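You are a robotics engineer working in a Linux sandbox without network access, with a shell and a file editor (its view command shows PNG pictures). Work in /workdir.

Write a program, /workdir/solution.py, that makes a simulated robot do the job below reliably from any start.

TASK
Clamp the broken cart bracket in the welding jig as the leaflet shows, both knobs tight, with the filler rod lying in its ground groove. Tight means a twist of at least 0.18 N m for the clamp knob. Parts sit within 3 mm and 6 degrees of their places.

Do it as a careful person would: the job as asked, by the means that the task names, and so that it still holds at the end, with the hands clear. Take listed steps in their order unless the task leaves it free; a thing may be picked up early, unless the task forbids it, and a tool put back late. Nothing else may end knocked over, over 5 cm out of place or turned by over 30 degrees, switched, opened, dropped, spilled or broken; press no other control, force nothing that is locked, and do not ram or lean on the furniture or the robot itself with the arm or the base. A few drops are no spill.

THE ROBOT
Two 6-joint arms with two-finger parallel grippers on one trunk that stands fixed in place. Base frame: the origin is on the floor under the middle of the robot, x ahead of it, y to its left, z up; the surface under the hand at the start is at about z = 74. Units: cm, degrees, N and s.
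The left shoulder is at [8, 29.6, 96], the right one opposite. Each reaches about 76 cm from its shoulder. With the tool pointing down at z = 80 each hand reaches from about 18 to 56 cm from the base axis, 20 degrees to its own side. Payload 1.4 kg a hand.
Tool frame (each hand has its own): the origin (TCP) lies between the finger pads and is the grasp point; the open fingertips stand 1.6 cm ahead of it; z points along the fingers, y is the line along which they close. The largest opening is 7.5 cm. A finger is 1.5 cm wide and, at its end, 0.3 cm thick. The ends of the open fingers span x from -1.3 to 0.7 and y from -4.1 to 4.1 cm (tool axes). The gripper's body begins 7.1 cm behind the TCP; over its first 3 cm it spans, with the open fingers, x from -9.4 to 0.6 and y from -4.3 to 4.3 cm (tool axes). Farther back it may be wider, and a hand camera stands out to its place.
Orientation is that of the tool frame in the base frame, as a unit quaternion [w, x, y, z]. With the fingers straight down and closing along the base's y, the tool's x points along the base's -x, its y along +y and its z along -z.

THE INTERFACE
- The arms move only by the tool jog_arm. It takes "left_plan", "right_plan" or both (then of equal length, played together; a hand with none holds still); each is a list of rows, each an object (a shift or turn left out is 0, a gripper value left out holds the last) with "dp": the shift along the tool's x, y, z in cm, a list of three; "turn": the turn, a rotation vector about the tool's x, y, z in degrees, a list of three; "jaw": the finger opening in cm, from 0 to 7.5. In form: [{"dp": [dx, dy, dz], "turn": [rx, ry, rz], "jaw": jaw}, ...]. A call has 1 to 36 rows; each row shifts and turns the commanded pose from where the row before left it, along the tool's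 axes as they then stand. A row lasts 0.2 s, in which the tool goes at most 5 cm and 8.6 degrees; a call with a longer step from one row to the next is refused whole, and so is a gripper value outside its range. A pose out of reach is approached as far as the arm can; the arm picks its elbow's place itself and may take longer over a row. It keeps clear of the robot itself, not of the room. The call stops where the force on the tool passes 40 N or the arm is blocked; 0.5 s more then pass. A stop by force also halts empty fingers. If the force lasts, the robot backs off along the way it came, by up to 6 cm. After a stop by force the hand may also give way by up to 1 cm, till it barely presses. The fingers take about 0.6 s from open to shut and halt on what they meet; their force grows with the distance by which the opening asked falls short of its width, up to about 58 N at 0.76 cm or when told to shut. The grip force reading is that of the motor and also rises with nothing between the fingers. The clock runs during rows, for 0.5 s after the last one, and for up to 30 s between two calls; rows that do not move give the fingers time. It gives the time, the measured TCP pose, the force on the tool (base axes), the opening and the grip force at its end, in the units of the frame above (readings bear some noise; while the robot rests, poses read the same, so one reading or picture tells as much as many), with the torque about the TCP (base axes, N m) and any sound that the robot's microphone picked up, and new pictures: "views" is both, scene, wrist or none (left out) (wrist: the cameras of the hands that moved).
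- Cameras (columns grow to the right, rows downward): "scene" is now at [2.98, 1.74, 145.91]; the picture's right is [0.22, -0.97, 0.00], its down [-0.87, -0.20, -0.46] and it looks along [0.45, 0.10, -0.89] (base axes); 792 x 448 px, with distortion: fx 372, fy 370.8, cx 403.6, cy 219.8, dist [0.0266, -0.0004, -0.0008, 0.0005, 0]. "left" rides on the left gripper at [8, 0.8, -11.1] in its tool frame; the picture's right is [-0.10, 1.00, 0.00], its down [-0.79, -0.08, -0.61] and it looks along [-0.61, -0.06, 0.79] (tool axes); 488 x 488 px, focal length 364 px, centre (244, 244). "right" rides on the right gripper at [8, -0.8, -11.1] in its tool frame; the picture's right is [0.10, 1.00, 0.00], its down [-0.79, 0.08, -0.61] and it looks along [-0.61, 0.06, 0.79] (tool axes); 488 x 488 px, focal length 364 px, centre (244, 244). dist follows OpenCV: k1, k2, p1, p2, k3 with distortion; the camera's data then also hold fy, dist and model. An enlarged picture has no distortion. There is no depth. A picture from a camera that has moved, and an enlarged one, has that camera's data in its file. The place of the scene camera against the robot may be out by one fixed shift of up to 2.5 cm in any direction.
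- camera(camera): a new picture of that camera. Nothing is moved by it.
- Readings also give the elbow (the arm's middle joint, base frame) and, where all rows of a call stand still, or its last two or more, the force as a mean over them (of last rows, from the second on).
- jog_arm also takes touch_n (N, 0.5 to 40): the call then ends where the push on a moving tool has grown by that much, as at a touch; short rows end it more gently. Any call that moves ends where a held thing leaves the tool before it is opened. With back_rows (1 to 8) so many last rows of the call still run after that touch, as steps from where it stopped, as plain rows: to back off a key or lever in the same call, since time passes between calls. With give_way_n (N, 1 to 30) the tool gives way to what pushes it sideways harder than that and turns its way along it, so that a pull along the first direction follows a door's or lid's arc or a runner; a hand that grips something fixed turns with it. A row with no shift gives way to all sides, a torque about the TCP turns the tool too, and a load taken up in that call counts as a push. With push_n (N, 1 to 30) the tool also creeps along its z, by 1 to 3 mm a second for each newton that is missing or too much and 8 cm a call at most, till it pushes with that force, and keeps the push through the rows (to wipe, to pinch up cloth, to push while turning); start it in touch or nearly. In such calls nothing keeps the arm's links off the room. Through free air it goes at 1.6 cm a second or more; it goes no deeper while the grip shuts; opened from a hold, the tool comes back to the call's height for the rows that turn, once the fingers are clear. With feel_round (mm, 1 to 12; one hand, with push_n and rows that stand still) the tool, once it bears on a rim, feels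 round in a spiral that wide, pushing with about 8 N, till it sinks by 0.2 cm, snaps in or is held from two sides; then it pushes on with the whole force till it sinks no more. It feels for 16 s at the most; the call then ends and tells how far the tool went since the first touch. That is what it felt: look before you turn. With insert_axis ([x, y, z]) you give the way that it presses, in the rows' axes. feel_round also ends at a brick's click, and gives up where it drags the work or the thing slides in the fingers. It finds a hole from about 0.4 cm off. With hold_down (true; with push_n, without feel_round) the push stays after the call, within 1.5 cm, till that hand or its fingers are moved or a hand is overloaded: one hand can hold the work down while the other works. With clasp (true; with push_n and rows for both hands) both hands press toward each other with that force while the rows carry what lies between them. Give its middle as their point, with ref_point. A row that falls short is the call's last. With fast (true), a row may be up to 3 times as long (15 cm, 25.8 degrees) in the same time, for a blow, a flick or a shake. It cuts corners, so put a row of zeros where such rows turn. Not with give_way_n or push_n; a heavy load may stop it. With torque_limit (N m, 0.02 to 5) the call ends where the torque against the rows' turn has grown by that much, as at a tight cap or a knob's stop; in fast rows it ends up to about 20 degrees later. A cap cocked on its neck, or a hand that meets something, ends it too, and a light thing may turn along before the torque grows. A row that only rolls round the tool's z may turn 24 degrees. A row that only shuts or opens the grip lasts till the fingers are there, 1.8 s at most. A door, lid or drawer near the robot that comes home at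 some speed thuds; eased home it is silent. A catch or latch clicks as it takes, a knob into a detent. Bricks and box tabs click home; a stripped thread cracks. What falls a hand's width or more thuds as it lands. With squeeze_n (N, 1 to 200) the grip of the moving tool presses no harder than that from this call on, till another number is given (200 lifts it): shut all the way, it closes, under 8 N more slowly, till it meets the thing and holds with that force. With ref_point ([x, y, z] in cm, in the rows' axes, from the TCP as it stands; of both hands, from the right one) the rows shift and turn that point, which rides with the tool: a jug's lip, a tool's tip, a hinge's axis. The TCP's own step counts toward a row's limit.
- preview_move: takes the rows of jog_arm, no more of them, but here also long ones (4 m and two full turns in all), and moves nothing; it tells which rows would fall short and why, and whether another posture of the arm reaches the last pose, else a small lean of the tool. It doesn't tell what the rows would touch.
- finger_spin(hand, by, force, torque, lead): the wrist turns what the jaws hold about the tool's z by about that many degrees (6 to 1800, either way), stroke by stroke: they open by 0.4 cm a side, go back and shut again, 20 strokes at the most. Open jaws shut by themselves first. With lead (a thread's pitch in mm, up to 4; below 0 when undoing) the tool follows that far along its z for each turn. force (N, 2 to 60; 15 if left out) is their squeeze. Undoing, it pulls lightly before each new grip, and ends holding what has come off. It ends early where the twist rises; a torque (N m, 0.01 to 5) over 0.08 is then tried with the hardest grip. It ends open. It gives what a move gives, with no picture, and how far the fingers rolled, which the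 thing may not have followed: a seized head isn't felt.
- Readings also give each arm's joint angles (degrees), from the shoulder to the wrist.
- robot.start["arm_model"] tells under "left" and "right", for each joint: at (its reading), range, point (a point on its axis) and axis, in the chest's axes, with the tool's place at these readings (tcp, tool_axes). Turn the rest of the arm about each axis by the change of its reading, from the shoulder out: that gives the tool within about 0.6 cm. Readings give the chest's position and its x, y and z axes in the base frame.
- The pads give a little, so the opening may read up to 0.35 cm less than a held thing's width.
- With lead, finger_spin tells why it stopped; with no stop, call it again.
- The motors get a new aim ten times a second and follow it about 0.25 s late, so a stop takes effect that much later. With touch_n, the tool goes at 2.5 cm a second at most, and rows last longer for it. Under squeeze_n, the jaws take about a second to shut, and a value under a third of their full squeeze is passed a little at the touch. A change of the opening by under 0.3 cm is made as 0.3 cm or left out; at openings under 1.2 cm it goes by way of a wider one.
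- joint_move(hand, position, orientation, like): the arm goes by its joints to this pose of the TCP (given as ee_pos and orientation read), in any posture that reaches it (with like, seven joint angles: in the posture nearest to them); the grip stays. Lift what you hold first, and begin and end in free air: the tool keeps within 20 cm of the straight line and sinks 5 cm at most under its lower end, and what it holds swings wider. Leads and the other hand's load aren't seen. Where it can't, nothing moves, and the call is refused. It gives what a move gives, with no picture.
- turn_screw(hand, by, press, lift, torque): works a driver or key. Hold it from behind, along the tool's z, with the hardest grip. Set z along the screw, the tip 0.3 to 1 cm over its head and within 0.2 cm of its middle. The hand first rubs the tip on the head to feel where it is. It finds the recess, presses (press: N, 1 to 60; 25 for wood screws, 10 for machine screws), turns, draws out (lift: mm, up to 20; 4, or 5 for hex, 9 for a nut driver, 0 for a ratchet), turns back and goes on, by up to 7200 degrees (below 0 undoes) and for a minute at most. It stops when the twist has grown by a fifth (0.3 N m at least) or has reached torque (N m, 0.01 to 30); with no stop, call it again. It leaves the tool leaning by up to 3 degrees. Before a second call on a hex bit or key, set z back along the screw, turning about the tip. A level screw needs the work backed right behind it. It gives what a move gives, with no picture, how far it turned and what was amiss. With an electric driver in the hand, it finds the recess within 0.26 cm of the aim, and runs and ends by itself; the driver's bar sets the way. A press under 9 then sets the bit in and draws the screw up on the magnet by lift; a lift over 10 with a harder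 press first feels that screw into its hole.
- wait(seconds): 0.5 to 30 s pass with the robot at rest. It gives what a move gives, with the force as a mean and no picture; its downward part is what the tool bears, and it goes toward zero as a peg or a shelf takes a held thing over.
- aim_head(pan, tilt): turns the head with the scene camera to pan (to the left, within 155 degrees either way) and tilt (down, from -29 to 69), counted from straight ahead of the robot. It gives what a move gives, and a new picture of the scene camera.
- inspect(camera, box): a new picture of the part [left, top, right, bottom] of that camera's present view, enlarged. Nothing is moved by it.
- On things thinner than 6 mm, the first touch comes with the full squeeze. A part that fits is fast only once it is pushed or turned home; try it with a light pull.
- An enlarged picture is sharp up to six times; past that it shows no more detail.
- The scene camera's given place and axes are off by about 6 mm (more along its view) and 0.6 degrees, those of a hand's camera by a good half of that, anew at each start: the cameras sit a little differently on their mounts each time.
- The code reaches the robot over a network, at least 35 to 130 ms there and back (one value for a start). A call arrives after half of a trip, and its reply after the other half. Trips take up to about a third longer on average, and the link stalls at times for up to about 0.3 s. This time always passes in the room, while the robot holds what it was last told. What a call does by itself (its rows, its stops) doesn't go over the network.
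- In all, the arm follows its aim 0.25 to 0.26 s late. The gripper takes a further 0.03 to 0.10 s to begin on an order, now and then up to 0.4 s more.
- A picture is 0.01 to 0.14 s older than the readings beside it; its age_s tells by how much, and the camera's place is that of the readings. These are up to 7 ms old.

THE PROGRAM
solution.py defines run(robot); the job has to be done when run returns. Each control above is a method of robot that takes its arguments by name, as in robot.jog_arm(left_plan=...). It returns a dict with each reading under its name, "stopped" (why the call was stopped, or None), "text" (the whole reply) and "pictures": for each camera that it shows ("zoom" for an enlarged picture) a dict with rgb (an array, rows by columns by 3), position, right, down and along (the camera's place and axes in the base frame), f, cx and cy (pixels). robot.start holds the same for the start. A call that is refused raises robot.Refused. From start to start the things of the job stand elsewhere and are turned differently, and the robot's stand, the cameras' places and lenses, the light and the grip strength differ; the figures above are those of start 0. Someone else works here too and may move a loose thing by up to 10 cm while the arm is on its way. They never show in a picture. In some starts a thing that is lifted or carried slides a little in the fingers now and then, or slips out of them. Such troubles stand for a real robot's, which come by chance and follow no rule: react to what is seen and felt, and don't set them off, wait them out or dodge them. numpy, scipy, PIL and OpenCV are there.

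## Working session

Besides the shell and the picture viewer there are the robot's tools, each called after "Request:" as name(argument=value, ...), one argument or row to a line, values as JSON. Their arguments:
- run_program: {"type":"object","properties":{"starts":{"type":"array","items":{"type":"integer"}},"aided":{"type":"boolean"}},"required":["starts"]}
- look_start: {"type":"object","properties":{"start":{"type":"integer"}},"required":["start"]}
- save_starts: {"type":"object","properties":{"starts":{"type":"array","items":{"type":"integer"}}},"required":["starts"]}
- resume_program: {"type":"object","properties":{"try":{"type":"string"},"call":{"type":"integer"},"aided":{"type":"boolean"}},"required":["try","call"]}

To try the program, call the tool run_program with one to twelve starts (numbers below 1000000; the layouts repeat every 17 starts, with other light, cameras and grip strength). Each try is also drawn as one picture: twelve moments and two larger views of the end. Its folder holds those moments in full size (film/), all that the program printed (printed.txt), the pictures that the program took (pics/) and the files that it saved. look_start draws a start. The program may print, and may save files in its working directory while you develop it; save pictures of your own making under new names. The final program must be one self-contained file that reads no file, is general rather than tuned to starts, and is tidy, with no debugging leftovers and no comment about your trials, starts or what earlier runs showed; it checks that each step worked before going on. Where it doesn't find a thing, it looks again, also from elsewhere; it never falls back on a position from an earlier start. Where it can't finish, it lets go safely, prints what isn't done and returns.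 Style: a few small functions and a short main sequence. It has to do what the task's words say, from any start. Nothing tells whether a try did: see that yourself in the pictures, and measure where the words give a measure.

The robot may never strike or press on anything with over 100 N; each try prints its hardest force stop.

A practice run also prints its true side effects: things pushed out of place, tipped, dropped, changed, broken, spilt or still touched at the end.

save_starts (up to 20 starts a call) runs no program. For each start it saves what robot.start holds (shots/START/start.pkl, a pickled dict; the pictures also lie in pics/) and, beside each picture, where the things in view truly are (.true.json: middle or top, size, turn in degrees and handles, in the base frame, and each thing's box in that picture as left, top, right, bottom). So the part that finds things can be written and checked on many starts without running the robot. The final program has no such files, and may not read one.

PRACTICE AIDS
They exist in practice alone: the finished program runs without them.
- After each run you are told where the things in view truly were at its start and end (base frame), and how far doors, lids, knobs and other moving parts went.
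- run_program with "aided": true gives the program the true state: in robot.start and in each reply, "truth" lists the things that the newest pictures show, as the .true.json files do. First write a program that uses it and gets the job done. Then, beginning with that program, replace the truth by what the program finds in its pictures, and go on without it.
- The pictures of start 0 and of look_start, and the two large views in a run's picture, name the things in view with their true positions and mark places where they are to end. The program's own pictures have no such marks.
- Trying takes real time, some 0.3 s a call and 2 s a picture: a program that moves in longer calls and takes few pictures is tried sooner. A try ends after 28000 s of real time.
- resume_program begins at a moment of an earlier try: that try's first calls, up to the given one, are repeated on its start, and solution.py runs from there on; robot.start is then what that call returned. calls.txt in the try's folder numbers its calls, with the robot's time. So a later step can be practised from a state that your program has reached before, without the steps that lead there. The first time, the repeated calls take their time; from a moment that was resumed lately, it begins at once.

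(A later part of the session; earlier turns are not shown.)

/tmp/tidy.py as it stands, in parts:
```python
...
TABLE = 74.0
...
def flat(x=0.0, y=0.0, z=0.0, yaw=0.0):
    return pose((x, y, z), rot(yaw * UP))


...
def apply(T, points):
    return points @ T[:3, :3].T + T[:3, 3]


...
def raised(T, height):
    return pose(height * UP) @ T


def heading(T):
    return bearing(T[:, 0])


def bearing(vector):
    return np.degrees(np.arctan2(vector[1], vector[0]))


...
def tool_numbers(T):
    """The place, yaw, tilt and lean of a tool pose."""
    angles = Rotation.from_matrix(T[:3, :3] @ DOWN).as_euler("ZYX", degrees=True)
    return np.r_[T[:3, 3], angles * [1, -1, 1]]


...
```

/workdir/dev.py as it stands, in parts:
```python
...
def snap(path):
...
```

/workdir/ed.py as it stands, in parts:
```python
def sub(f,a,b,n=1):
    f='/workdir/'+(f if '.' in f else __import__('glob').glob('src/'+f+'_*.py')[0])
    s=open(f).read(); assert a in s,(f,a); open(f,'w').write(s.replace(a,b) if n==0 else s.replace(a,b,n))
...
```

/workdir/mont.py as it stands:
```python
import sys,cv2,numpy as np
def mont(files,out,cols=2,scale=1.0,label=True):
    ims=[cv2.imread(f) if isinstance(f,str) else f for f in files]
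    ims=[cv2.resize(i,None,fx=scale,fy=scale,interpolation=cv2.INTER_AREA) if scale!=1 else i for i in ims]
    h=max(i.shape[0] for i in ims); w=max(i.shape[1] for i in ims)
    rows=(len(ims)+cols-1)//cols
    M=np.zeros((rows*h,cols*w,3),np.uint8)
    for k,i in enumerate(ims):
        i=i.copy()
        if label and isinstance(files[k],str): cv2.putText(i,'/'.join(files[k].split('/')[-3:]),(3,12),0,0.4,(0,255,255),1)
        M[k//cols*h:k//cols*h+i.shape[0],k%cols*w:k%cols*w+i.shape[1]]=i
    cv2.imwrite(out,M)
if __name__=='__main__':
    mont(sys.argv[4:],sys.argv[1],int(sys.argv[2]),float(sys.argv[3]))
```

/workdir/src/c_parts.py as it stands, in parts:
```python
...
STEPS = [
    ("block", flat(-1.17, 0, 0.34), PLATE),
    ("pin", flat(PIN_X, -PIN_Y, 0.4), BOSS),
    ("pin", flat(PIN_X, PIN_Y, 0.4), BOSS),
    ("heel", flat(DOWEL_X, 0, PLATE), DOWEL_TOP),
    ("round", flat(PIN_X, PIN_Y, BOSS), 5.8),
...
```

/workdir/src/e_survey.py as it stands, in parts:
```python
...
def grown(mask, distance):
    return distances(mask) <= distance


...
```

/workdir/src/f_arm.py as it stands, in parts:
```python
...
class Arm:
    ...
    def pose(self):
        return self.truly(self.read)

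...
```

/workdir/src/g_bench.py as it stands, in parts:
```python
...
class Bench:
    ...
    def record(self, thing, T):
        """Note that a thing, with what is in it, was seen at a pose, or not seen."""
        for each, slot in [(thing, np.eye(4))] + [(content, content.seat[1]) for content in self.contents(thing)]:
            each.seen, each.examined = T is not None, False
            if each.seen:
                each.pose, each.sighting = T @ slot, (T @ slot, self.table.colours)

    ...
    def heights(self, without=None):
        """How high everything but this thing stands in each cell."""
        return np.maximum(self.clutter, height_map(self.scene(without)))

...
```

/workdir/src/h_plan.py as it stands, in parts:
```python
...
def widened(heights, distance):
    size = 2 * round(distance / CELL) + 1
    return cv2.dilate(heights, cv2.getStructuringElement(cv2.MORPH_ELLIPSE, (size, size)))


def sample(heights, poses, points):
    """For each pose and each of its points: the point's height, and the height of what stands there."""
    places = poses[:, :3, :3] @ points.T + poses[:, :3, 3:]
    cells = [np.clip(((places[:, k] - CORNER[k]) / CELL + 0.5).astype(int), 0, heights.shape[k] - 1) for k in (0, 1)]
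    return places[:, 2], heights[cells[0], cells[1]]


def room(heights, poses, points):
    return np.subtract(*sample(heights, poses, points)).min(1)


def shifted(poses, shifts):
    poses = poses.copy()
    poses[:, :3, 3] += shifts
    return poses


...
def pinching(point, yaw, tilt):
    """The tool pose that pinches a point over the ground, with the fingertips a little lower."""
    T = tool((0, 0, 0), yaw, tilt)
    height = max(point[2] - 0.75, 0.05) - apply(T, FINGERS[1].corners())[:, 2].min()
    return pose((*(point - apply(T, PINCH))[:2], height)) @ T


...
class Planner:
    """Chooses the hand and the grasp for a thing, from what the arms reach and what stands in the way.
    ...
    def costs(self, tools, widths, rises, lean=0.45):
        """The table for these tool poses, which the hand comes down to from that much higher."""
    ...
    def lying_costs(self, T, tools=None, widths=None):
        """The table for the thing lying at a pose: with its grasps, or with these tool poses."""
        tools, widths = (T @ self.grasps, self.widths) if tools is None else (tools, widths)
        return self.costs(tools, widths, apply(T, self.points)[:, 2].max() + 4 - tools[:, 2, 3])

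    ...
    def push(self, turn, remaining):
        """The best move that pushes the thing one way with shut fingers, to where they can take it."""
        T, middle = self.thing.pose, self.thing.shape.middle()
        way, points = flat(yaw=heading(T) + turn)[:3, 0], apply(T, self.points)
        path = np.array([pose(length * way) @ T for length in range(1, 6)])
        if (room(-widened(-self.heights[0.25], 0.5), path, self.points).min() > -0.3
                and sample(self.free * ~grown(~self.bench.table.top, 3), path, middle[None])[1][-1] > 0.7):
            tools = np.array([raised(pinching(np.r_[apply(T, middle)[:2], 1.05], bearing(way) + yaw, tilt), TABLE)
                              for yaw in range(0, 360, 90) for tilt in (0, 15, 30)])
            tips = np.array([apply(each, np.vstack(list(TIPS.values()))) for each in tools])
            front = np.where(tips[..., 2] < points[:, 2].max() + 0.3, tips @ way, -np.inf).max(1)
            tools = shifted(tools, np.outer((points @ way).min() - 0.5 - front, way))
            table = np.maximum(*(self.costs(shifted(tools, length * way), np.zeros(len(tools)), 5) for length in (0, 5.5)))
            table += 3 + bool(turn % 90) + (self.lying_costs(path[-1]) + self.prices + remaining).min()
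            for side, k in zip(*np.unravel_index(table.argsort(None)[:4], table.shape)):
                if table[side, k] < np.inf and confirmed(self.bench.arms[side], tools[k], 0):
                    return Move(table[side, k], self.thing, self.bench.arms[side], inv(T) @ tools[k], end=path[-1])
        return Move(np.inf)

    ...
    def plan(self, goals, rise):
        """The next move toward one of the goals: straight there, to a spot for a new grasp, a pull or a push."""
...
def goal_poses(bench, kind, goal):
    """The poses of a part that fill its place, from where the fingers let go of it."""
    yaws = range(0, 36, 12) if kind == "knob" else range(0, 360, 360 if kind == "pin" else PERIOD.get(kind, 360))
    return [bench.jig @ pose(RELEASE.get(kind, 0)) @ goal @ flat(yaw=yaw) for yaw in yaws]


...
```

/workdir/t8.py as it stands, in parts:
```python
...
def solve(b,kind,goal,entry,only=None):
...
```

View /workdir/runs/043_start275/film.png

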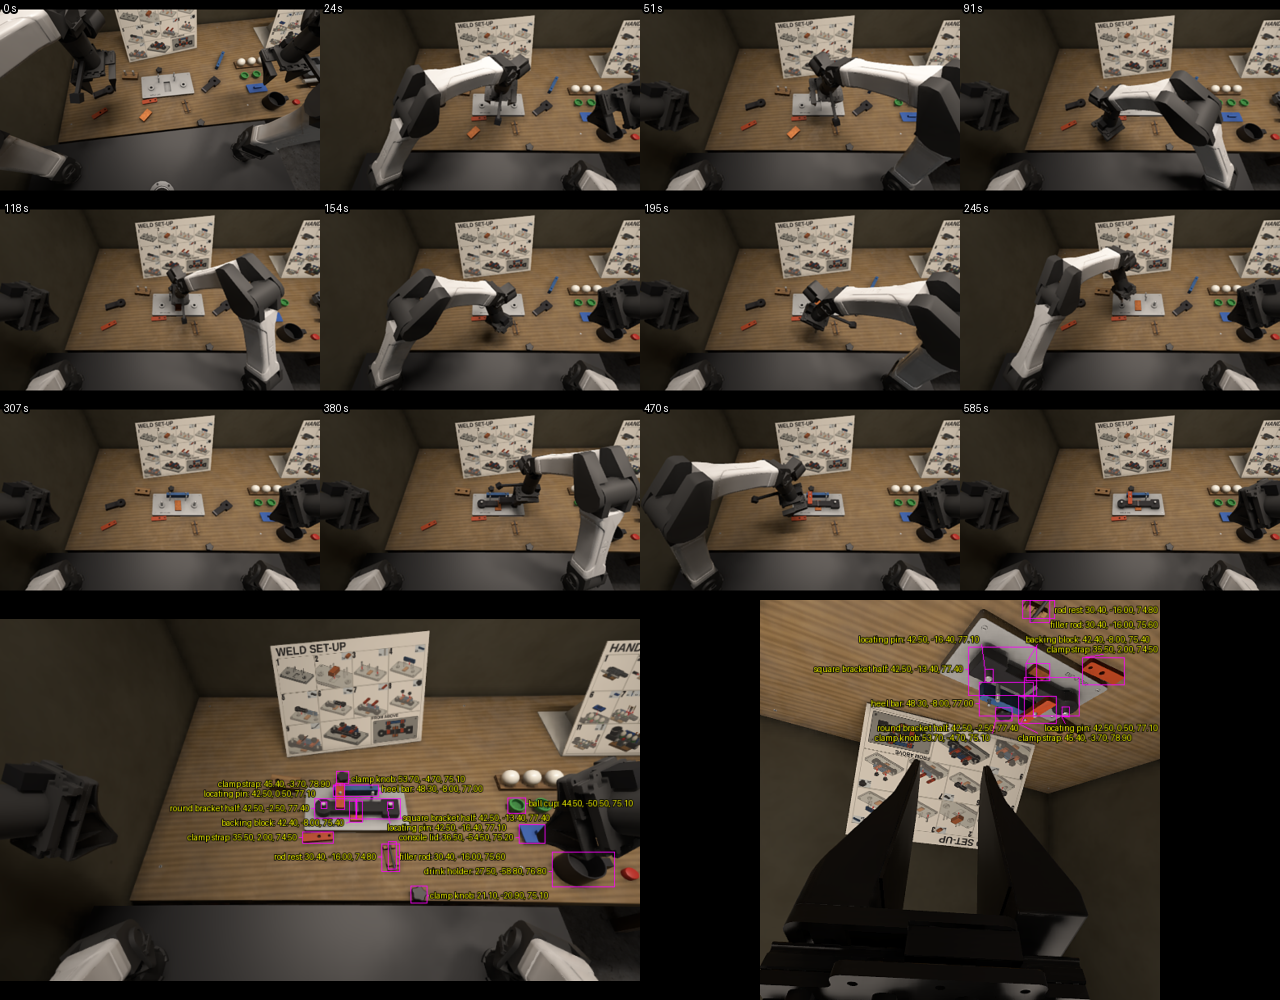

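```bash
cd /workdir && grep -n "STEP strap\|STEP push\|found strap" runs/042_start258/dbg.txt runs/0[23]*_start{3,20,105,122}/dbg.txt 2>/dev/null | cut -c1-220; grep "found strap" runs/043_start275/dbg.txt; cat t9.py | head -50; python3 mont.py v/a.png 3 0.6 runs/043_start275/d07[234].jpg
```

```text
runs/042_start258/dbg.txt:19:[48 88s]    found strap 0.96 (array([35.34,  2.77]), -85)
runs/042_start258/dbg.txt:20:[48 89s]    found strap 0.90 (array([31.73, 27.87]), -59)
runs/042_start258/dbg.txt:171:[341 649s] STEP strap left 0.25 [ 31.39  28.45  75.89 -59.48  30.     0.  ] [44.89 -2.74 80.32  0.   30.   -0.  ] twist 0.00 [-0.68  0.    1.9 ] 3.96
runs/042_start258/dbg.txt:195:[392 735s] STEP push left 5.36 [ 35.66  -1.26  76.   -85.2   30.     0.  ] [-0.42  4.98  0.  ]
runs/042_start258/dbg.txt:200:[409 752s] STEP strap left 1.58 [ 35.17  10.28  75.85 -89.49  40.     0.  ] [ 42.95 -11.23  80.24   0.    40.    -0.  ] twist 0.00 [-2.62  0.    1.82] 3.96
runs/024_start3/dbg.txt:19:[48 89s]    found strap 0.95 (array([36.77,  1.01]), -85)
runs/024_start3/dbg.txt:20:[48 89s]    found strap 0.90 (array([33.04, 26.07]), -59)
runs/026_start3/dbg.txt:19:[48 111s]    found strap 0.95 (array([36.77,  1.01]), -85)
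runs/026_start3/dbg.txt:20:[48 113s]    found strap 0.90 (array([33.04, 26.07]), -59)
runs/026_start3/dbg.txt:171:[335 681s] STEP strap left 0.24 [ 32.69  26.66  75.89 -59.27  30.     0.  ] [46.34 -4.46 80.32  0.28 30.    0.  ] twist 0.00 [-0.68  0.    1.9 ] 3.96
runs/026_start3/dbg.txt:194:[380 790s]    found strap 0.96 (array([36.77,  1.01]), -85)
runs/026_start3/dbg.txt:196:[384 816s]    found strap 0.96 (array([36.77,  1.01]), -85)
runs/026_start3/dbg.txt:198:[388 841s]    found strap 0.96 (array([36.77,  1.01]), -85)
runs/028_start3/dbg.txt:19:[48 89s]    found strap 0.95 (array([36.77,  1.  ]), -85)
runs/028_start3/dbg.txt:20:[48 91s]    found strap 0.90 (array([33.05, 26.07]), -59)
runs/028_start3/dbg.txt:169:[334 587s] STEP strap left 0.24 [ 32.7   26.65  75.89 -59.28  30.     0.  ] [46.34 -4.47 80.32  0.27 30.    0.  ] twist 0.00 [-0.68  0.    1.9 ] 3.96
runs/028_start3/dbg.txt:188:[370 648s] STEP push left 5.35 [ 37.13  -3.02  76.   -84.96  30.     0.  ] [-0.44  4.98  0.  ]
runs/028_start3/dbg.txt:193:[387 666s] STEP strap left 1.57 [ 36.47   8.61  75.82 -87.82  40.     0.  ] [ 44.44 -12.97  80.24   0.27  40.     0.  ] twist 0.00 [-2.62  0.    1.82] 3.96
runs/028_start20/dbg.txt:19:[48 82s]    found strap 0.96 (array([36.86, -0.4 ]), -85)
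runs/028_start20/dbg.txt:20:[48 84s]    found strap 0.91 (array([33.33, 24.71]), -60)
runs/028_start20/dbg.txt:179:[353 616s] STEP strap left 0.24 [ 32.99  25.3   75.89 -59.65  30.     0.  ] [46.38 -5.93 80.32 -0.17 30.    0.  ] twist 0.00 [-0.68  0.    1.9 ] 3.96
runs/028_start20/dbg.txt:202:[402 723s] STEP push left 4.85 [ 37.1   -4.64  76.03 -85.39  15.     0.  ] [-0.4   4.98  0.  ]
runs/028_start20/dbg.txt:207:[418 740s] STEP strap left 1.14 [ 36.64   5.82  75.75 -88.31  45.     0.  ] [ 46.15 -14.42  80.17  -0.17  45.     0.  ] twist 0.00 [-0.88  0.    1.75] 3.96
runs/032_start105/dbg.txt:19:[48 86s]    found strap 0.95 (array([36.83,  1.32]), -86)
runs/032_start105/dbg.txt:20:[48 86s]    found strap 0.90 (array([33.48, 26.46]), -60)
runs/032_start105/dbg.txt:166:[327 512s] STEP strap left 0.24 [ 33.15  27.05  75.89 -60.11  30.     0.  ] [46.3  -4.28 80.32 -0.59 30.    0.  ] twist 0.00 [-0.68  0.    1.9 ] 3.96
runs/032_start105/dbg.txt:188:[370 584s] STEP push left 5.36 [ 37.13  -2.71  76.   -85.78  30.    -0.  ] [-0.37  4.99  0.  ]
runs/032_start105/dbg.txt:193:[386 604s] STEP strap left 1.58 [ 36.9    8.84  75.82 -90.67  40.     0.  ] [ 44.27 -12.75  80.24  -0.59  40.     0.  ] twist 0.00 [-2.62  0.    1.82] 3.96
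runs/033_start122/dbg.txt:19:[48 73s]    found strap 0.96 (array([36.95,  2.59]), -85)
runs/033_start122/dbg.txt:20:[48 74s]    found strap 0.92 (array([33.21, 27.67]), -59)
runs/033_start122/dbg.txt:174:[341 574s] STEP strap left 0.24 [ 32.87  28.26  75.89 -59.21  30.     0.  ] [46.54 -2.86 80.32  0.31 30.    0.  ] twist 0.00 [-0.68  0.    1.9 ] 3.96
runs/033_start122/dbg.txt:193:[378 632s] STEP push left 5.25 [ 37.34  -1.72  76.03 -84.89  15.     0.  ] [-0.45  4.98  0.  ]
runs/033_start122/dbg.txt:198:[394 653s] STEP strap left 1.11 [ 36.46   8.55  75.75 -88.83  45.     0.  ] [ 46.38 -11.35  80.17   0.31  45.     0.  ] twist 0.00 [-0.88  0.    1.75] 3.96
runs/035_start122/dbg.txt:19:[48 94s]    found strap 0.96 (array([36.95,  2.59]), -85)
runs/035_start122/dbg.txt:20:[48 95s]    found strap 0.91 (array([33.22, 27.68]), -59)
runs/035_start122/dbg.txt:168:[336 551s] STEP strap left 0.25 [ 32.88  28.27  75.89 -59.2   30.     0.  ] [46.54 -2.86 80.32  0.31 30.   -0.  ] twist 0.00 [-0.68  0.    1.9 ] 3.96
runs/035_start122/dbg.txt:186:[371 603s] STEP push left 5.30 [ 37.33  -1.72  76.03 -84.95  15.     0.  ] [-0.44  4.98  0.  ]
runs/035_start122/dbg.txt:191:[388 627s] STEP strap left 1.58 [ 36.65  10.34  75.81 -88.21  40.     0.  ] [ 44.65 -11.36  80.24   0.31  40.    -0.  ] twist 0.00 [-2.62  0.    1.82] 3.96
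runs/036_start122/dbg.txt:19:[48 66s]    found strap 0.96 (array([36.95,  2.59]), -85)
runs/036_start122/dbg.txt:20:[48 67s]    found strap 0.91 (array([33.22, 27.68]), -59)
runs/036_start122/dbg.txt:167:[333 468s] STEP strap left 0.25 [ 32.88  28.27  75.89 -59.19  30.     0.  ] [46.54 -2.86 80.32  0.31 30.    0.  ] twist 0.00 [-0.68  0.    1.9 ] 3.96
runs/036_start122/dbg.txt:186:[370 516s] STEP push left 5.30 [ 37.33  -1.72  76.03 -84.95  15.     0.  ] [-0.44  4.98  0.  ]
runs/036_start122/dbg.txt:191:[387 541s] STEP strap left 1.15 [ 36.57   8.74  75.75 -87.13  45.     0.  ] [ 46.38 -11.35  80.17   0.31  45.     0.  ] twist 0.00 [-0.88  0.    1.75] 3.96
[48 65s]    found strap 0.96 (array([36.39,  1.79]), -85)
[48 66s]    found strap 0.91 (array([32.89, 26.91]), -60)
from t8 import *
import json
for k in sorted(SRC):
    b=world(k)
    tr=json.load(open(glob.glob(f'shots/{k}/pics/*scene*.true.json')[0]))['things']
    d=[]
    for t in tr:
        if t['name'] in ('backing block','heel bar'):
            kind,T=true_pose(t); d.append([x for x in b.things if x.kind==kind][0].pose[:2,3]-T[:2,3])
    print(k,'shift',np.mean(d,0))
    for a in b.arms:
        res=[norm(motion_between(a.truly(r)[0]@rel,kn)[3:]) for r,rel,kn,w in a.sightings]
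        print('    ',a.errors.round(1),np.array(res).max().round(2))
```

View /workdir/v/a.png

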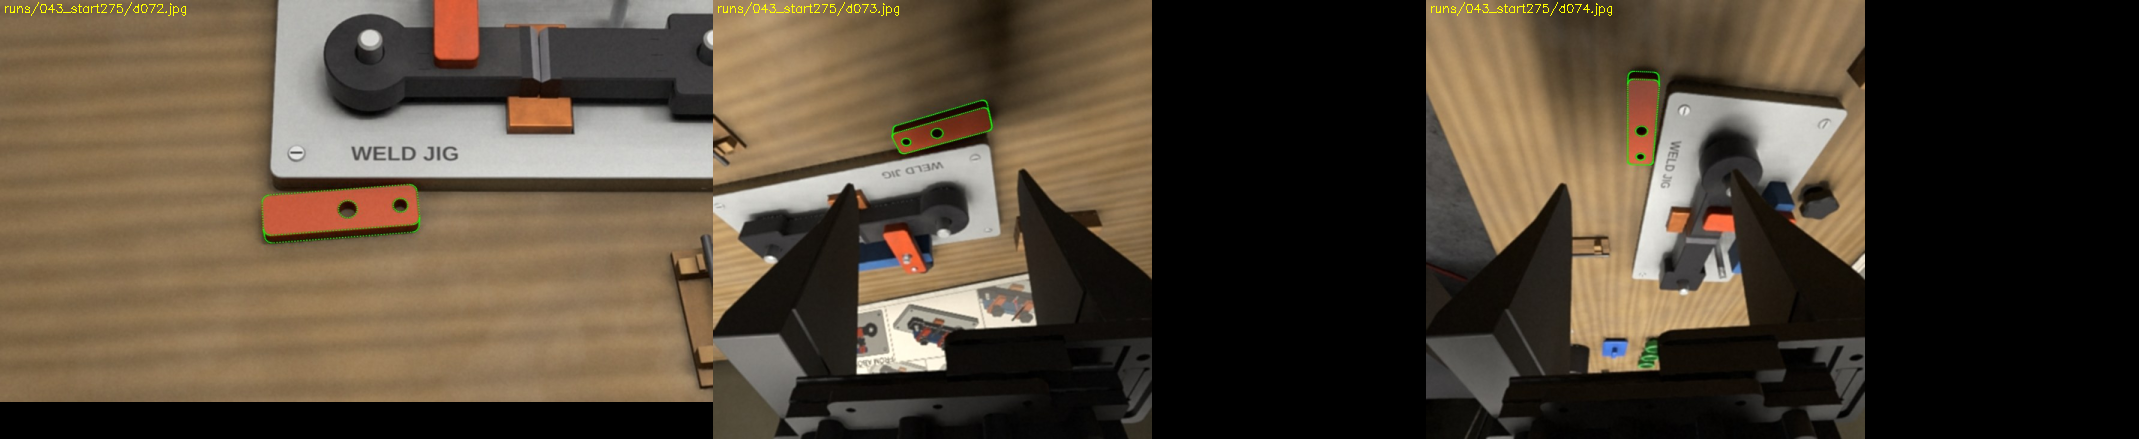

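```bash
cd /workdir && cat > t54.py <<'E'
from dev import *
import sys
for path in sys.argv[1:]:
    bench,kind,goal,entry=snap(path)
    thing=[t for t in bench.things if t.kind==kind and not t.placed][0]
    goals=goal_poses(bench,kind,goal); e=TABLE+entry-goals[0][2,3]
    P=Planner(bench,thing); m=P.plan(goals,e+1.5); print(path,m.cost,thing.pose[:3,3],heading(thing.pose))
    T,middle=thing.pose,thing.shape.middle()
    for turn in range(0,360,30):
        way=flat(yaw=heading(T)+turn)[:3,0]
        p=np.array([pose(l*way)@T for l in range(1,6)])
        print(turn,way,room(-widened(-P.heights[0.25],0.5),p,P.points),sample(P.free*~grown(~bench.table.top,3),p,middle[None])[1][:,0], P.push(turn,0).cost)
E
python3 t54.py runs/043_start275/snap_0382_plan.pkl $(ls runs/042_start258/snap_03[789]*_plan.pkl)
```

```text
runs/043_start275/snap_0382_plan.pkl inf [36.39  1.79 74.  ] -85.44698459295456
0 [ 0.08 -1.    0.  ] [ 0.    0.   -1.65 -1.65 -1.65] [0.95 0.95 0.95 0.72 0.72] inf
30 [ 0.57 -0.82  0.  ] [-1.65 -1.65 -1.65 -1.65 -1.65] [0.48 0.   0.   0.   0.  ] inf
60 [ 0.9  -0.43  0.  ] [-1.65 -1.65 -1.65 -1.65 -4.34] [0.24 0.   0.   0.   0.  ] inf
90 [1.   0.08 0.  ] [-1.65 -1.65 -1.65 -4.34 -4.34] [0.24 0.   0.   0.   0.  ] inf
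120 [0.82 0.57 0.  ] [-1.65 -1.65 -1.65 -1.65 -4.34] [0.24 0.   0.   0.   0.  ] inf
150 [0.43 0.9  0.  ] [-1.65 -1.65 -1.65 -1.65 -1.65] [0.72 0.24 0.   0.   0.72] inf
180 [-0.08  1.    0.  ] [0. 0. 0. 0. 0.] [1.19 1.19 1.54 1.95 2.4 ] inf
210 [-0.57  0.82  0.  ] [0. 0. 0. 0. 0.] [1.67 2.15 2.63 3.55 4.34] inf
240 [-0.9   0.43  0.  ] [0. 0. 0. 0. 0.] [1.91 2.87 3.58 4.54 5.49] inf
270 [-1.   -0.08  0.  ] [0. 0. 0. 0. 0.] [2.15 3.1  4.06 5.01 5.73] inf
300 [-0.82 -0.57  0.  ] [0. 0. 0. 0. 0.] [1.91 2.63 3.34 4.3  5.01] inf
330 [-0.43 -0.9   0.  ] [0. 0. 0. 0. 0.] [1.43 1.91 2.39 2.63 3.1 ] inf
runs/042_start258/snap_0374_plan.pkl inf [35.33  2.77 74.01] -85.20134394143197
0 [ 0.08 -1.    0.  ] [ 0.01  0.01 -1.64 -1.64 -1.64] [0.95 0.95 0.95 0.72 0.72] inf
30 [ 0.57 -0.82  0.  ] [-1.64 -1.64 -1.64 -1.64 -1.64] [0.72 0.   0.   0.   0.  ] inf
60 [ 0.9  -0.43  0.  ] [-1.64 -1.64 -1.64 -1.64 -4.33] [0.24 0.   0.   0.   0.  ] inf
90 [1.   0.08 0.  ] [-1.64 -1.64 -1.64 -4.33 -4.33] [0.24 0.   0.   0.   0.  ] inf
120 [0.82 0.57 0.  ] [-1.64 -1.64 -1.64 -1.64 -4.33] [0.24 0.   0.   0.   0.  ] inf
150 [0.43 0.9  0.  ] [-1.64 -1.64 -1.64 -1.64 -1.64] [0.72 0.24 0.   0.   0.72] inf
180 [-0.08  1.    0.  ] [0.01 0.01 0.01 0.01 0.01] [1.19 1.19 1.43 1.74 2.29] inf
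210 [-0.57  0.82  0.  ] [0.01 0.01 0.01 0.01 0.01] [1.67 2.15 2.87 3.45 4.23] inf
240 [-0.9   0.43  0.  ] [0.01 0.01 0.01 0.01 0.01] [1.91 2.87 3.82 4.54 5.49] inf
270 [-1.   -0.08  0.  ] [0.01 0.01 0.01 0.01 0.01] [2.15 3.1  4.06 5.01 5.97] inf
300 [-0.82 -0.57  0.  ] [0.01 0.01 0.01 0.01 0.01] [1.91 2.63 3.58 4.3  5.01] inf
330 [-0.43 -0.9   0.  ] [0.01 0.01 0.01 0.01 0.01] [1.43 1.91 2.39 2.87 3.1 ] inf
runs/042_start258/snap_0392_plan.pkl 5.3603554352254505 [35.32  2.77 74.03] -85.1975256654581
0 [ 0.08 -1.    0.  ] [ 0.03  0.03 -1.62 -1.62 -1.62] [1.19 0.95 0.95 0.72 0.72] inf
30 [ 0.57 -0.82  0.  ] [-1.62 -1.62 -1.62 -1.62 -1.62] [0.72 0.   0.   0.   0.  ] inf
60 [ 0.9  -0.43  0.  ] [-1.62 -1.62 -1.62 -1.62 -4.31] [0.24 0.   0.   0.   0.  ] inf
90 [1.   0.08 0.  ] [-1.62 -1.62 -1.62 -4.31 -4.31] [0.24 0.   0.   0.   0.  ] inf
120 [0.82 0.57 0.  ] [-1.62 -1.62 -1.62 -1.62 -4.31] [0.48 0.   0.   0.   0.  ] inf
150 [0.43 0.9  0.  ] [-1.62 -1.62 -1.62 -1.62 -1.62] [0.72 0.24 0.   0.   0.72] inf
180 [-0.08  1.    0.  ] [0.03 0.03 0.03 0.03 0.03] [1.19 1.43 1.43 1.74 2.4 ] 3.8106359039113302
210 [-0.57  0.82  0.  ] [0.03 0.03 0.03 0.03 0.03] [1.67 2.15 2.87 3.45 4.23] inf
240 [-0.9   0.43  0.  ] [0.03 0.03 0.03 0.03 0.03] [1.91 2.87 3.82 4.54 5.49] inf
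270 [-1.   -0.08  0.  ] [0.03 0.03 0.03 0.03 0.03] [2.15 3.1  4.06 5.01 5.97] inf
300 [-0.82 -0.57  0.  ] [0.03 0.03 0.03 0.03 0.03] [1.91 2.63 3.58 4.3  5.01] inf
330 [-0.43 -0.9   0.  ] [0.03 0.03 0.03 0.03 0.03] [1.67 1.91 2.39 2.87 3.1 ] inf
```

```bash
cd /workdir && cat ed.py && grep -l "out of reach" runs/0[34]*/dbg.txt; grep -h "^\[.*STEP" runs/04[23]*/dbg.txt | awk '{print $4,$6}' | sort -k2 -n -r | head -30 | tr '\n' ';'; cat t8.py
```

```text
def sub(f,a,b,n=1):
    f='/workdir/'+(f if '.' in f else __import__('glob').glob('src/'+f+'_*.py')[0])
    s=open(f).read(); assert a in s,(f,a); open(f,'w').write(s.replace(a,b) if n==0 else s.replace(a,b,n))
def fn(f,name,new):
    """replace a top-level def / method by name"""
    import re
    f='/workdir/'+__import__('glob').glob('src/'+f+'_*.py')[0]
    s=open(f).read(); m=re.search(r'^( *)def '+name+r'\(',s,re.M); assert m,(f,name)
    ind=m.group(1); e=re.search(r'\n\n+(?= {0,%d}\S)'%len(ind),s[m.start():])
    end=m.start()+e.start() if e else len(s.rstrip('\n'))
    if new.strip(): open(f,'w').write(s[:m.start()]+new.strip('\n')+s[end:])
    else: open(f,'w').write(s[:m.start()]+s[end:].lstrip('\n'))
runs/030_start11/dbg.txt
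runs/030_start12/dbg.txt
runs/030_start15/dbg.txt
runs/030_start5/dbg.txt
runs/030_start6/dbg.txt
runs/030_start7/dbg.txt
runs/030_start9/dbg.txt
runs/032_start109/dbg.txt
runs/033_start114/dbg.txt
runs/033_start117/dbg.txt
runs/033_start132/dbg.txt
runs/033_start149/dbg.txt
runs/036_start132/dbg.txt
runs/037_start200/dbg.txt
runs/037_start217/dbg.txt
runs/037_start234/dbg.txt
runs/037_start251/dbg.txt
runs/042_start258/dbg.txt
runs/043_start275/dbg.txt
heel 11.44;heel 8.64;heel 8.42;heel 8.15;strap 7.62;square 6.71;push 6.45;push 6.44;heel 6.42;heel 6.21;square 5.68;push 5.36;square 5.02;block 4.69;round 4.66;square 4.59;round 4.33;square 4.27;strap 4.13;knob 4.13;round 4.11;round 4.07;knob 4.03;knob 4.01;strap 3.58;heel 3.33;strap 3.29;strap 3.27;pin 3.25;pin 3.14;from dev import *
import sys,types
SRC={s%17:f'032_start{s}' for s in (102,103,104,105,108,109,110,111,112,113,116)}|{s%17:f'033_start{s}' for s in (106,107,114,117,118,132)}
def world(k):
    b=snap(sorted(glob.glob(f'runs/{SRC[k]}/snap_*plan*'))[0])[0]
    if not hasattr(b,'table'):
        b.table=types.SimpleNamespace(bare=b.bare)
        for t in b.things: t.seen=t.pose is not None; t.failed=[]
        for a in b.arms: a.home=a.pose
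    b.table.top=cells_under(CELLS[b.table.bare]); b.clutter=np.maximum(b.clutter,TRUNK)
    return b
def solve(b,kind,goal,entry,only=None):
    s=''
    for n in range(5):
        goals=goal_poses(b,kind,goal)
        m=min((Planner(b,t).plan(goals,entry+1.5+TABLE-goals[0][2,3]) for t in b.things if t.kind==kind and not t.placed and t.seen and only in (None,t)),key=lambda m:m.cost)
        if m.cost==np.inf: t=[t for t in b.things if t.kind==kind and not t.placed][0]; s+='INF>'; break
        t=m.thing
        if m.grasp is None: s+=f'PUSH{m.arm.name[0]}{(m.end-t.pose)[:2,3]}:{m.cost:.1f}>'; t.pose=m.end; continue
        tw=norm(motion_between(m.start,m.grasp)[:3]); a,e=tool_numbers(t.pose@m.start),tool_numbers(m.end@m.grasp)
        if m.cost>4 or not m.final or n: s+=f'{m.arm.name[0]}{a[4]:.0f}'+(f'/{e[4]:.0f}' if abs(e[4]-a[4])>3 else '')+(f'T{tw:.0f}' if tw>1 else '')+f':{m.cost:.1f}>'
        t.pose=m.end; t.seat=None
        if m.final: break
    t.pose=b.jig@goal; t.placed=True
    return kind[:3]+' '+s[:-1]+' | ' if s else ''
if __name__=='__main__':
  for k in sorted(SRC)[int(sys.argv[1])::2]:
    b=world(k); t0=time.time()
    print(k,''.join(solve(b,*step) for step in STEPS),round(time.time()-t0),flush=True)
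```

```bash
cd /workdir && cp -r src old/src_run043 && python3 - <<'E'
from ed import *
sub('h','''            tools = np.array([raised(pinching(np.r_[apply(T, middle)[:2], 1.05], bearing(way) + yaw, tilt), TABLE)
                              for yaw in range(0, 360, 90) for tilt in (0, 15, 30)])
''','''            choices = np.array(list(itertools.product((0, -0.3, 0.3), range(0, 360, 90), (0, 15, 30))))
            tools = np.array([flat(*apply(T, middle)[:2], TABLE, bearing(way)) @ pinching(np.array([0, aside, 1.05]), yaw, tilt)
                              for aside, yaw, tilt in choices])
''')
sub('h','''            table = np.maximum(*(self.costs(shifted(tools, length * way), np.zeros(len(tools)), 5) for length in (0, 5.5)))
            table += 3 + bool(turn % 90) + (self.lying_costs(path[-1]) + self.prices + remaining).min()
''','''            table = np.maximum(*(self.costs(shifted(tools, length * way), np.full(len(tools), -0.5), 5) for length in (0, 5.5)))
            table += 3 + bool(turn % 90) + 4 * abs(choices[:, 0]) + (self.lying_costs(path[-1]) + self.prices + remaining).min()
''')
E
cat > t54.py <<'E'
from dev import *
import sys
for path in sys.argv[1:]:
    bench,kind,goal,entry=snap(path)
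    thing=[t for t in bench.things if t.kind==kind and not t.placed][0]
    goals=goal_poses(bench,kind,goal); e=TABLE+entry-goals[0][2,3]
    T0=thing.pose; rng=np.random.default_rng(0)
    for k in range(6):
        thing.pose=T0@flat(*rng.normal(0,0.1,2)*(k>0),0,rng.normal(0,0.7)*(k>0))
        P=Planner(bench,thing); m=P.plan(goals,e+1.5); print(path[5:],round(m.cost,2),thing.pose[:3,3],None if m.start is None else (m.arm.name,m.start[:3,3],tool_numbers(thing.pose@m.start)[3:],m.grasp is None))
E
python3 t54.py runs/043_start275/snap_0382_plan.pkl runs/042_start258/snap_0374_plan.pkl
```

```text
043_start275/snap_0382_plan.pkl 5.3 [36.39  1.79 74.  ] ('left', array([4.32, 0.  , 2.03]), array([-85.45,  15.  ,   0.  ]), True)
043_start275/snap_0382_plan.pkl 5.3 [36.34  1.77 74.  ] ('left', array([4.32, 0.  , 2.03]), array([-85.19,  15.  ,   0.  ]), True)
043_start275/snap_0382_plan.pkl 5.3 [36.49  1.67 74.  ] ('left', array([4.32, 0.  , 2.03]), array([-85.94,  15.  ,   0.  ]), True)
043_start275/snap_0382_plan.pkl 5.3 [36.32  1.91 74.  ] ('left', array([4.32, 0.  , 2.03]), array([-85.42,  15.  ,   0.  ]), True)
043_start275/snap_0382_plan.pkl 5.3 [36.35  2.02 74.  ] ('left', array([4.32, 0.  , 2.03]), array([-86.32,  15.  ,   0.  ]), True)
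043_start275/snap_0382_plan.pkl 5.3 [36.33  1.86 74.  ] ('left', array([4.32, 0.  , 2.03]), array([-85.67,  15.  ,   0.  ]), True)
042_start258/snap_0374_plan.pkl 5.29 [35.33  2.77 74.01] ('left', array([4.32, 0.  , 2.03]), array([-85.2,  15. ,   0. ]), True)
042_start258/snap_0374_plan.pkl 5.29 [35.28  2.75 74.01] ('left', array([4.32, 0.  , 2.03]), array([-84.95,  15.  ,   0.  ]), True)
042_start258/snap_0374_plan.pkl 5.29 [35.44  2.65 74.01] ('left', array([4.32, 0.  , 2.03]), array([-85.69,  15.  ,   0.  ]), True)
042_start258/snap_0374_plan.pkl 4.86 [35.26  2.89 74.01] ('left', array([4.32, 0.  , 2.03]), array([-85.17,  15.  ,  -0.  ]), True)
042_start258/snap_0374_plan.pkl 5.09 [35.29  3.   74.01] ('left', array([4.32, 0.  , 2.03]), array([-86.07,  15.  ,   0.  ]), True)
042_start258/snap_0374_plan.pkl 4.86 [35.27  2.84 74.01] ('left', array([4.32, 0.  , 2.03]), array([-85.42,  15.  ,   0.  ]), True)
```

```bash
cd /workdir && cat > t55.py <<'E'
from t8 import *
import copy
runs=[r[5:] for r in sorted(glob.glob('runs/04[23]_start*')+glob.glob('runs/03[5-9]_start*')) if glob.glob(r+'/snap_*plan*')]
def first(run): return snap(sorted(glob.glob(f'runs/{run}/snap_*plan*'))[0])
def shift(b):
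    d=b.jig[:2,3]-(43.67,2); return np.r_[(d+2.5)%5-2.5,0]
pool=[];by={}
for r in runs:
    try: b,kind,*_=first(r)
    except Exception as e: continue
    if kind!='block' or not hasattr(b.table,'top'): continue
    if not all(t.seen for t in b.things): continue
    by[int(r.split('start')[1])%17]=r
    if abs(shift(b)).max()<2.2: pool.append([a.errors-np.r_[np.zeros(13),shift(b),0,0,0] for a in b.arms])
print(len(pool),sorted(by),flush=True)
rng=np.random.default_rng(int(sys.argv[1]))
for rep in range(int(sys.argv[2])):
  for k in sorted(by):
    b=first(by[k])[0]; s=shift(b); n=rng.integers(len(pool))
    for a,e in zip(b.arms,pool[n]): a.errors=e+np.r_[np.zeros(13),s,0,0,0]
    for t in b.things:
        if not t.seat: b.record(t,t.pose@flat(*rng.normal(0,0.08,2),0,rng.normal(0,0.6)))
    t0=time.time()
    print(k,f'[{n}]',''.join(solve(b,*step) for step in STEPS),round(time.time()-t0),flush=True)
E
(OMP_NUM_THREADS=1 timeout 3000 python3 t55.py 1 4 > v/mc1.txt 2>&1 &) ; (OMP_NUM_THREADS=1 timeout 3000 python3 t55.py 2 4 > v/mc2.txt 2>&1 &) ; sleep 500; cat v/mc1.txt v/mc2.txt | cut -c1-200
```

```text
42 [0, 1, 2, 3, 4, 5, 6, 7, 8, 9, 10, 11, 12, 13, 14, 15, 16]
0 [19] squ r30T30:8.3>r20:0.0 | str l20:2.1>r20:0.1 |  21
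1 [21] squ r50:4.7 |  4
2 [35] str l25:2.8>r25:0.6 |  12
3 [27] pin l25:2.2>r20:0.0 | str PUSHl[-0.36  4.99]:5.1>l40:1.4 |  12
4 [24] str l5:2.3>r25:0.1 |  14
5 [15] squ r25:2.3>l20:0.1 | str l-5:3.8>l20:0.6 |  16
6 [18] rou l40:4.3>r20:0.1 | str l25:2.9>r20:0.0 |  17
7 [41] squ r45T30:7.6>r10:0.4 |  4
8 [26] hee r50T30:8.2>l40:0.9 | squ l40:4.5 | str l5:2.5>l20:0.2 | str l35:2.5>r25:0.2 | kno r35:2.9>r25:0.3 |  26
9 [4] str l50T45:12.3>r20:0.0 |  13
10 [23] hee r50T45:13.9>r35:1.4 |  4
11 [16]  3
12 [18] str l20:2.2>r25:0.2 | str l20:2.1>r20:0.0 |  13
13 [28] hee r30:10.5>l50:8.3 | str l20:3.1>r35:1.1 | kno PUSHr[-7.92 -1.12]:6.5>r45:4.0>r40:0.8 |  16
14 [1] pin l25:2.2>r20:0.0 |  8
15 [19]  3
16 [4] blo l50:4.7>l20:0.0 | str l-0:2.6>r20:0.0 |  12
0 [23] squ r25T30:6.9>r20:0.0 | str l20:2.0>r20:0.0 |  14
1 [31]  2
2 [26] str l20:3.0>r35:1.0 |  5
3 [25] pin l25:2.2>r20:0.0 | str PUSHl[-0.43  4.98]:5.3>l40:1.6 |  16
4 [22] blo r45:5.8>r25:0.2 | str l5:2.3>r25:0.1 |  12
5 [31] squ r15:2.3>r15:0.1 | str l-5:3.8>l20:0.6 |  15
6 [35] rou l35:4.0>r20:0.1 | str l25:2.8>r20:0.0 |  16
7 [36] squ r40T30:7.1>r10:0.5 |  4
8 [31] hee r50T30:7.9>l35:0.6 | squ l40:4.4 | str l5:2.5>l20:0.1 | str l35:2.5>r25:0.1 | kno r35:2.8>r25:0.3 |  18
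9 [24] str l50T45:11.9>r20:0.0 |  9
10 [21] pin l25:2.2>r20:0.0 | hee r50T45:13.5>r40:1.2 |  5
11 [0]  2
12 [36] str l20:2.1>r25:0.1 | str l20:2.1>r20:0.0 |  16
13 [40] hee r55:6.8 | str l20:2.9>r30:0.9 | kno PUSHr[-7.92 -1.12]:5.5>r40:3.2>r35:0.5 |  13
14 [37] hee r35T15:5.5>r40:1.1 |  5
15 [18]  2
16 [23] blo l50:4.7>l20:0.0 | str l-0:2.6>r20:0.0 |  10
0 [15] squ r30T30:7.6>r20:0.0 | str l20:2.1>r20:0.0 |  16
1 [29] squ r50:5.2 |  5
2 [12] str l25:2.9>r30:0.8 | str l50:4.6 |  15
3 [14] str PUSHl[-0.47  4.98]:4.9>l35:1.2 |  10
4 [35] str l5:2.3>r25:0.1 |  9
5 [38] squ r15:2.3>r20:0.1 | str l-5:3.8>l20:0.6 |  12
6 [21] pin l25:2.2>r20:0.0 | rou l40:4.3>r20:0.1 | str l35:3.4>r20:0.0 |  19
7 [21] squ r40T30:7.3>r10:0.5 |  5
8 [24] hee r45T30:8.1>l40:0.8 | squ l40:4.5 | str l5:2.5>l20:0.2 | str l30:2.4>r25:0.2 | kno r40:3.1>r25:0.4 |  26
9 [4] str l50T45:12.0>r20:0.0 |  10
10 [8] hee INF |  7
42 [0, 1, 2, 3, 4, 5, 6, 7, 8, 9, 10, 11, 12, 13, 14, 15, 16]
0 [35] squ r25T30:7.2>r20:0.0 | str l20:2.0>r20:0.0 |  18
1 [10]  4
2 [20] str l20:2.9>r30:0.9 |  9
3 [7] pin l25:2.2>r20:0.0 | str PUSHl[-0.31  4.99]:5.2>l40:1.5 |  20
4 [21] blo r45:4.9>r25:0.1 | str l5:2.3>r25:0.1 |  15
5 [18] squ r-10:4.4 | str l-5:3.8>l20:0.6 |  12
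6 [31] rou l35:4.0>r15:0.1 | str l25:2.5>r20:0.0 |  15
7 [0] squ r25T15:5.5>r20:0.0 |  5
8 [27] hee r50T30:8.2>l40:0.9 | squ l40:4.5 | str l5:2.5>l20:0.2 | str l35:2.5>r25:0.2 | kno r40:3.1>r25:0.4 |  28
9 [7] str INF |  15
10 [18] hee INF |  7
11 [30]  4
12 [8] str l20:2.2>r25:0.2 | str l20:2.1>r20:0.0 |  9
13 [9] hee r30:10.7>l50:8.4 | str l20:3.1>r35:1.1 | kno PUSHr[-7.92 -1.12]:6.6>r45:4.1>r40:0.8 |  19
14 [31]  3
15 [34]  3
16 [15] blo l50:4.7>l20:0.0 | str l-0:2.6>r20:0.0 |  12
0 [34] squ r30T30:8.6>r20:0.0 | str l20:2.1>r25:0.1 |  16
1 [34] squ r45T15:7.6>l30:0.3 |  4
2 [8] str l25:3.0>r30:0.9 |  6
3 [28] pin l25:2.2>r20:0.0 | str PUSHl[-0.42  4.98]:5.2>l40:1.4 |  17
4 [20] str l5:2.3>r25:0.1 |  11
5 [30] squ r15:2.3>r15:0.2 | str l-5:3.8>l20:0.6 |  15
6 [10] pin l25:2.2>r20:0.0 | rou l35:4.0>r20:0.1 | str l30:3.7>r20:0.0 |  21
7 [36] squ r40T30:7.1>r10:0.4 |  3
8 [34] hee r50T45:9.2>l40:1.4 | squ l40:5.6 | str l5:2.6>l25:0.2 | str l35:2.6>r30:0.3 | kno r40:3.7>r30:0.4 |  20
9 [9] str l50T45:12.5>r20:0.1 |  12
10 [4] hee r50T45:13.2>r40:0.9 |  5
11 [33]  5
12 [34] str l20:2.2>r25:0.2 | str l20:2.1>r20:0.0 |  11
13 [36] hee r55:7.7 | str l20:3.0>r30:0.9 | kno PUSHr[-7.92 -1.11]:5.8>r45:3.5>r35:0.6 |  13
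14 [36] pin l25:2.2>r20:0.0 |  6
15 [27]  2
16 [12] blo l45:4.4>l20:0.0 | str l-0:2.6>r20:0.0 |  12
0 [7] squ r30T15:6.2>r20:0.0 | str l20:2.0>r20:0.0 |  16
1 [41] squ r50:5.1 |  5
2 [2] str l20:2.8>r25:0.8 |  8
3 [25] pin l25:2.3>r20:0.0 | str PUSHl[-0.38  4.99]:5.3>l40:1.6 |  14
4 [29] str l5:2.3>r25:0.1 |  9
5 [0] squ r15:2.3>r15:0.1 | str l-0:3.8>r25:0.6 |  17
6 [5] pin l25:2.2>r20:0.0 | rou l40:4.3>r20:0.1 | str l30:3.8>r20:0.0 |  21
7 [11] squ r45T30:8.3>r20:0.1 |  6
```

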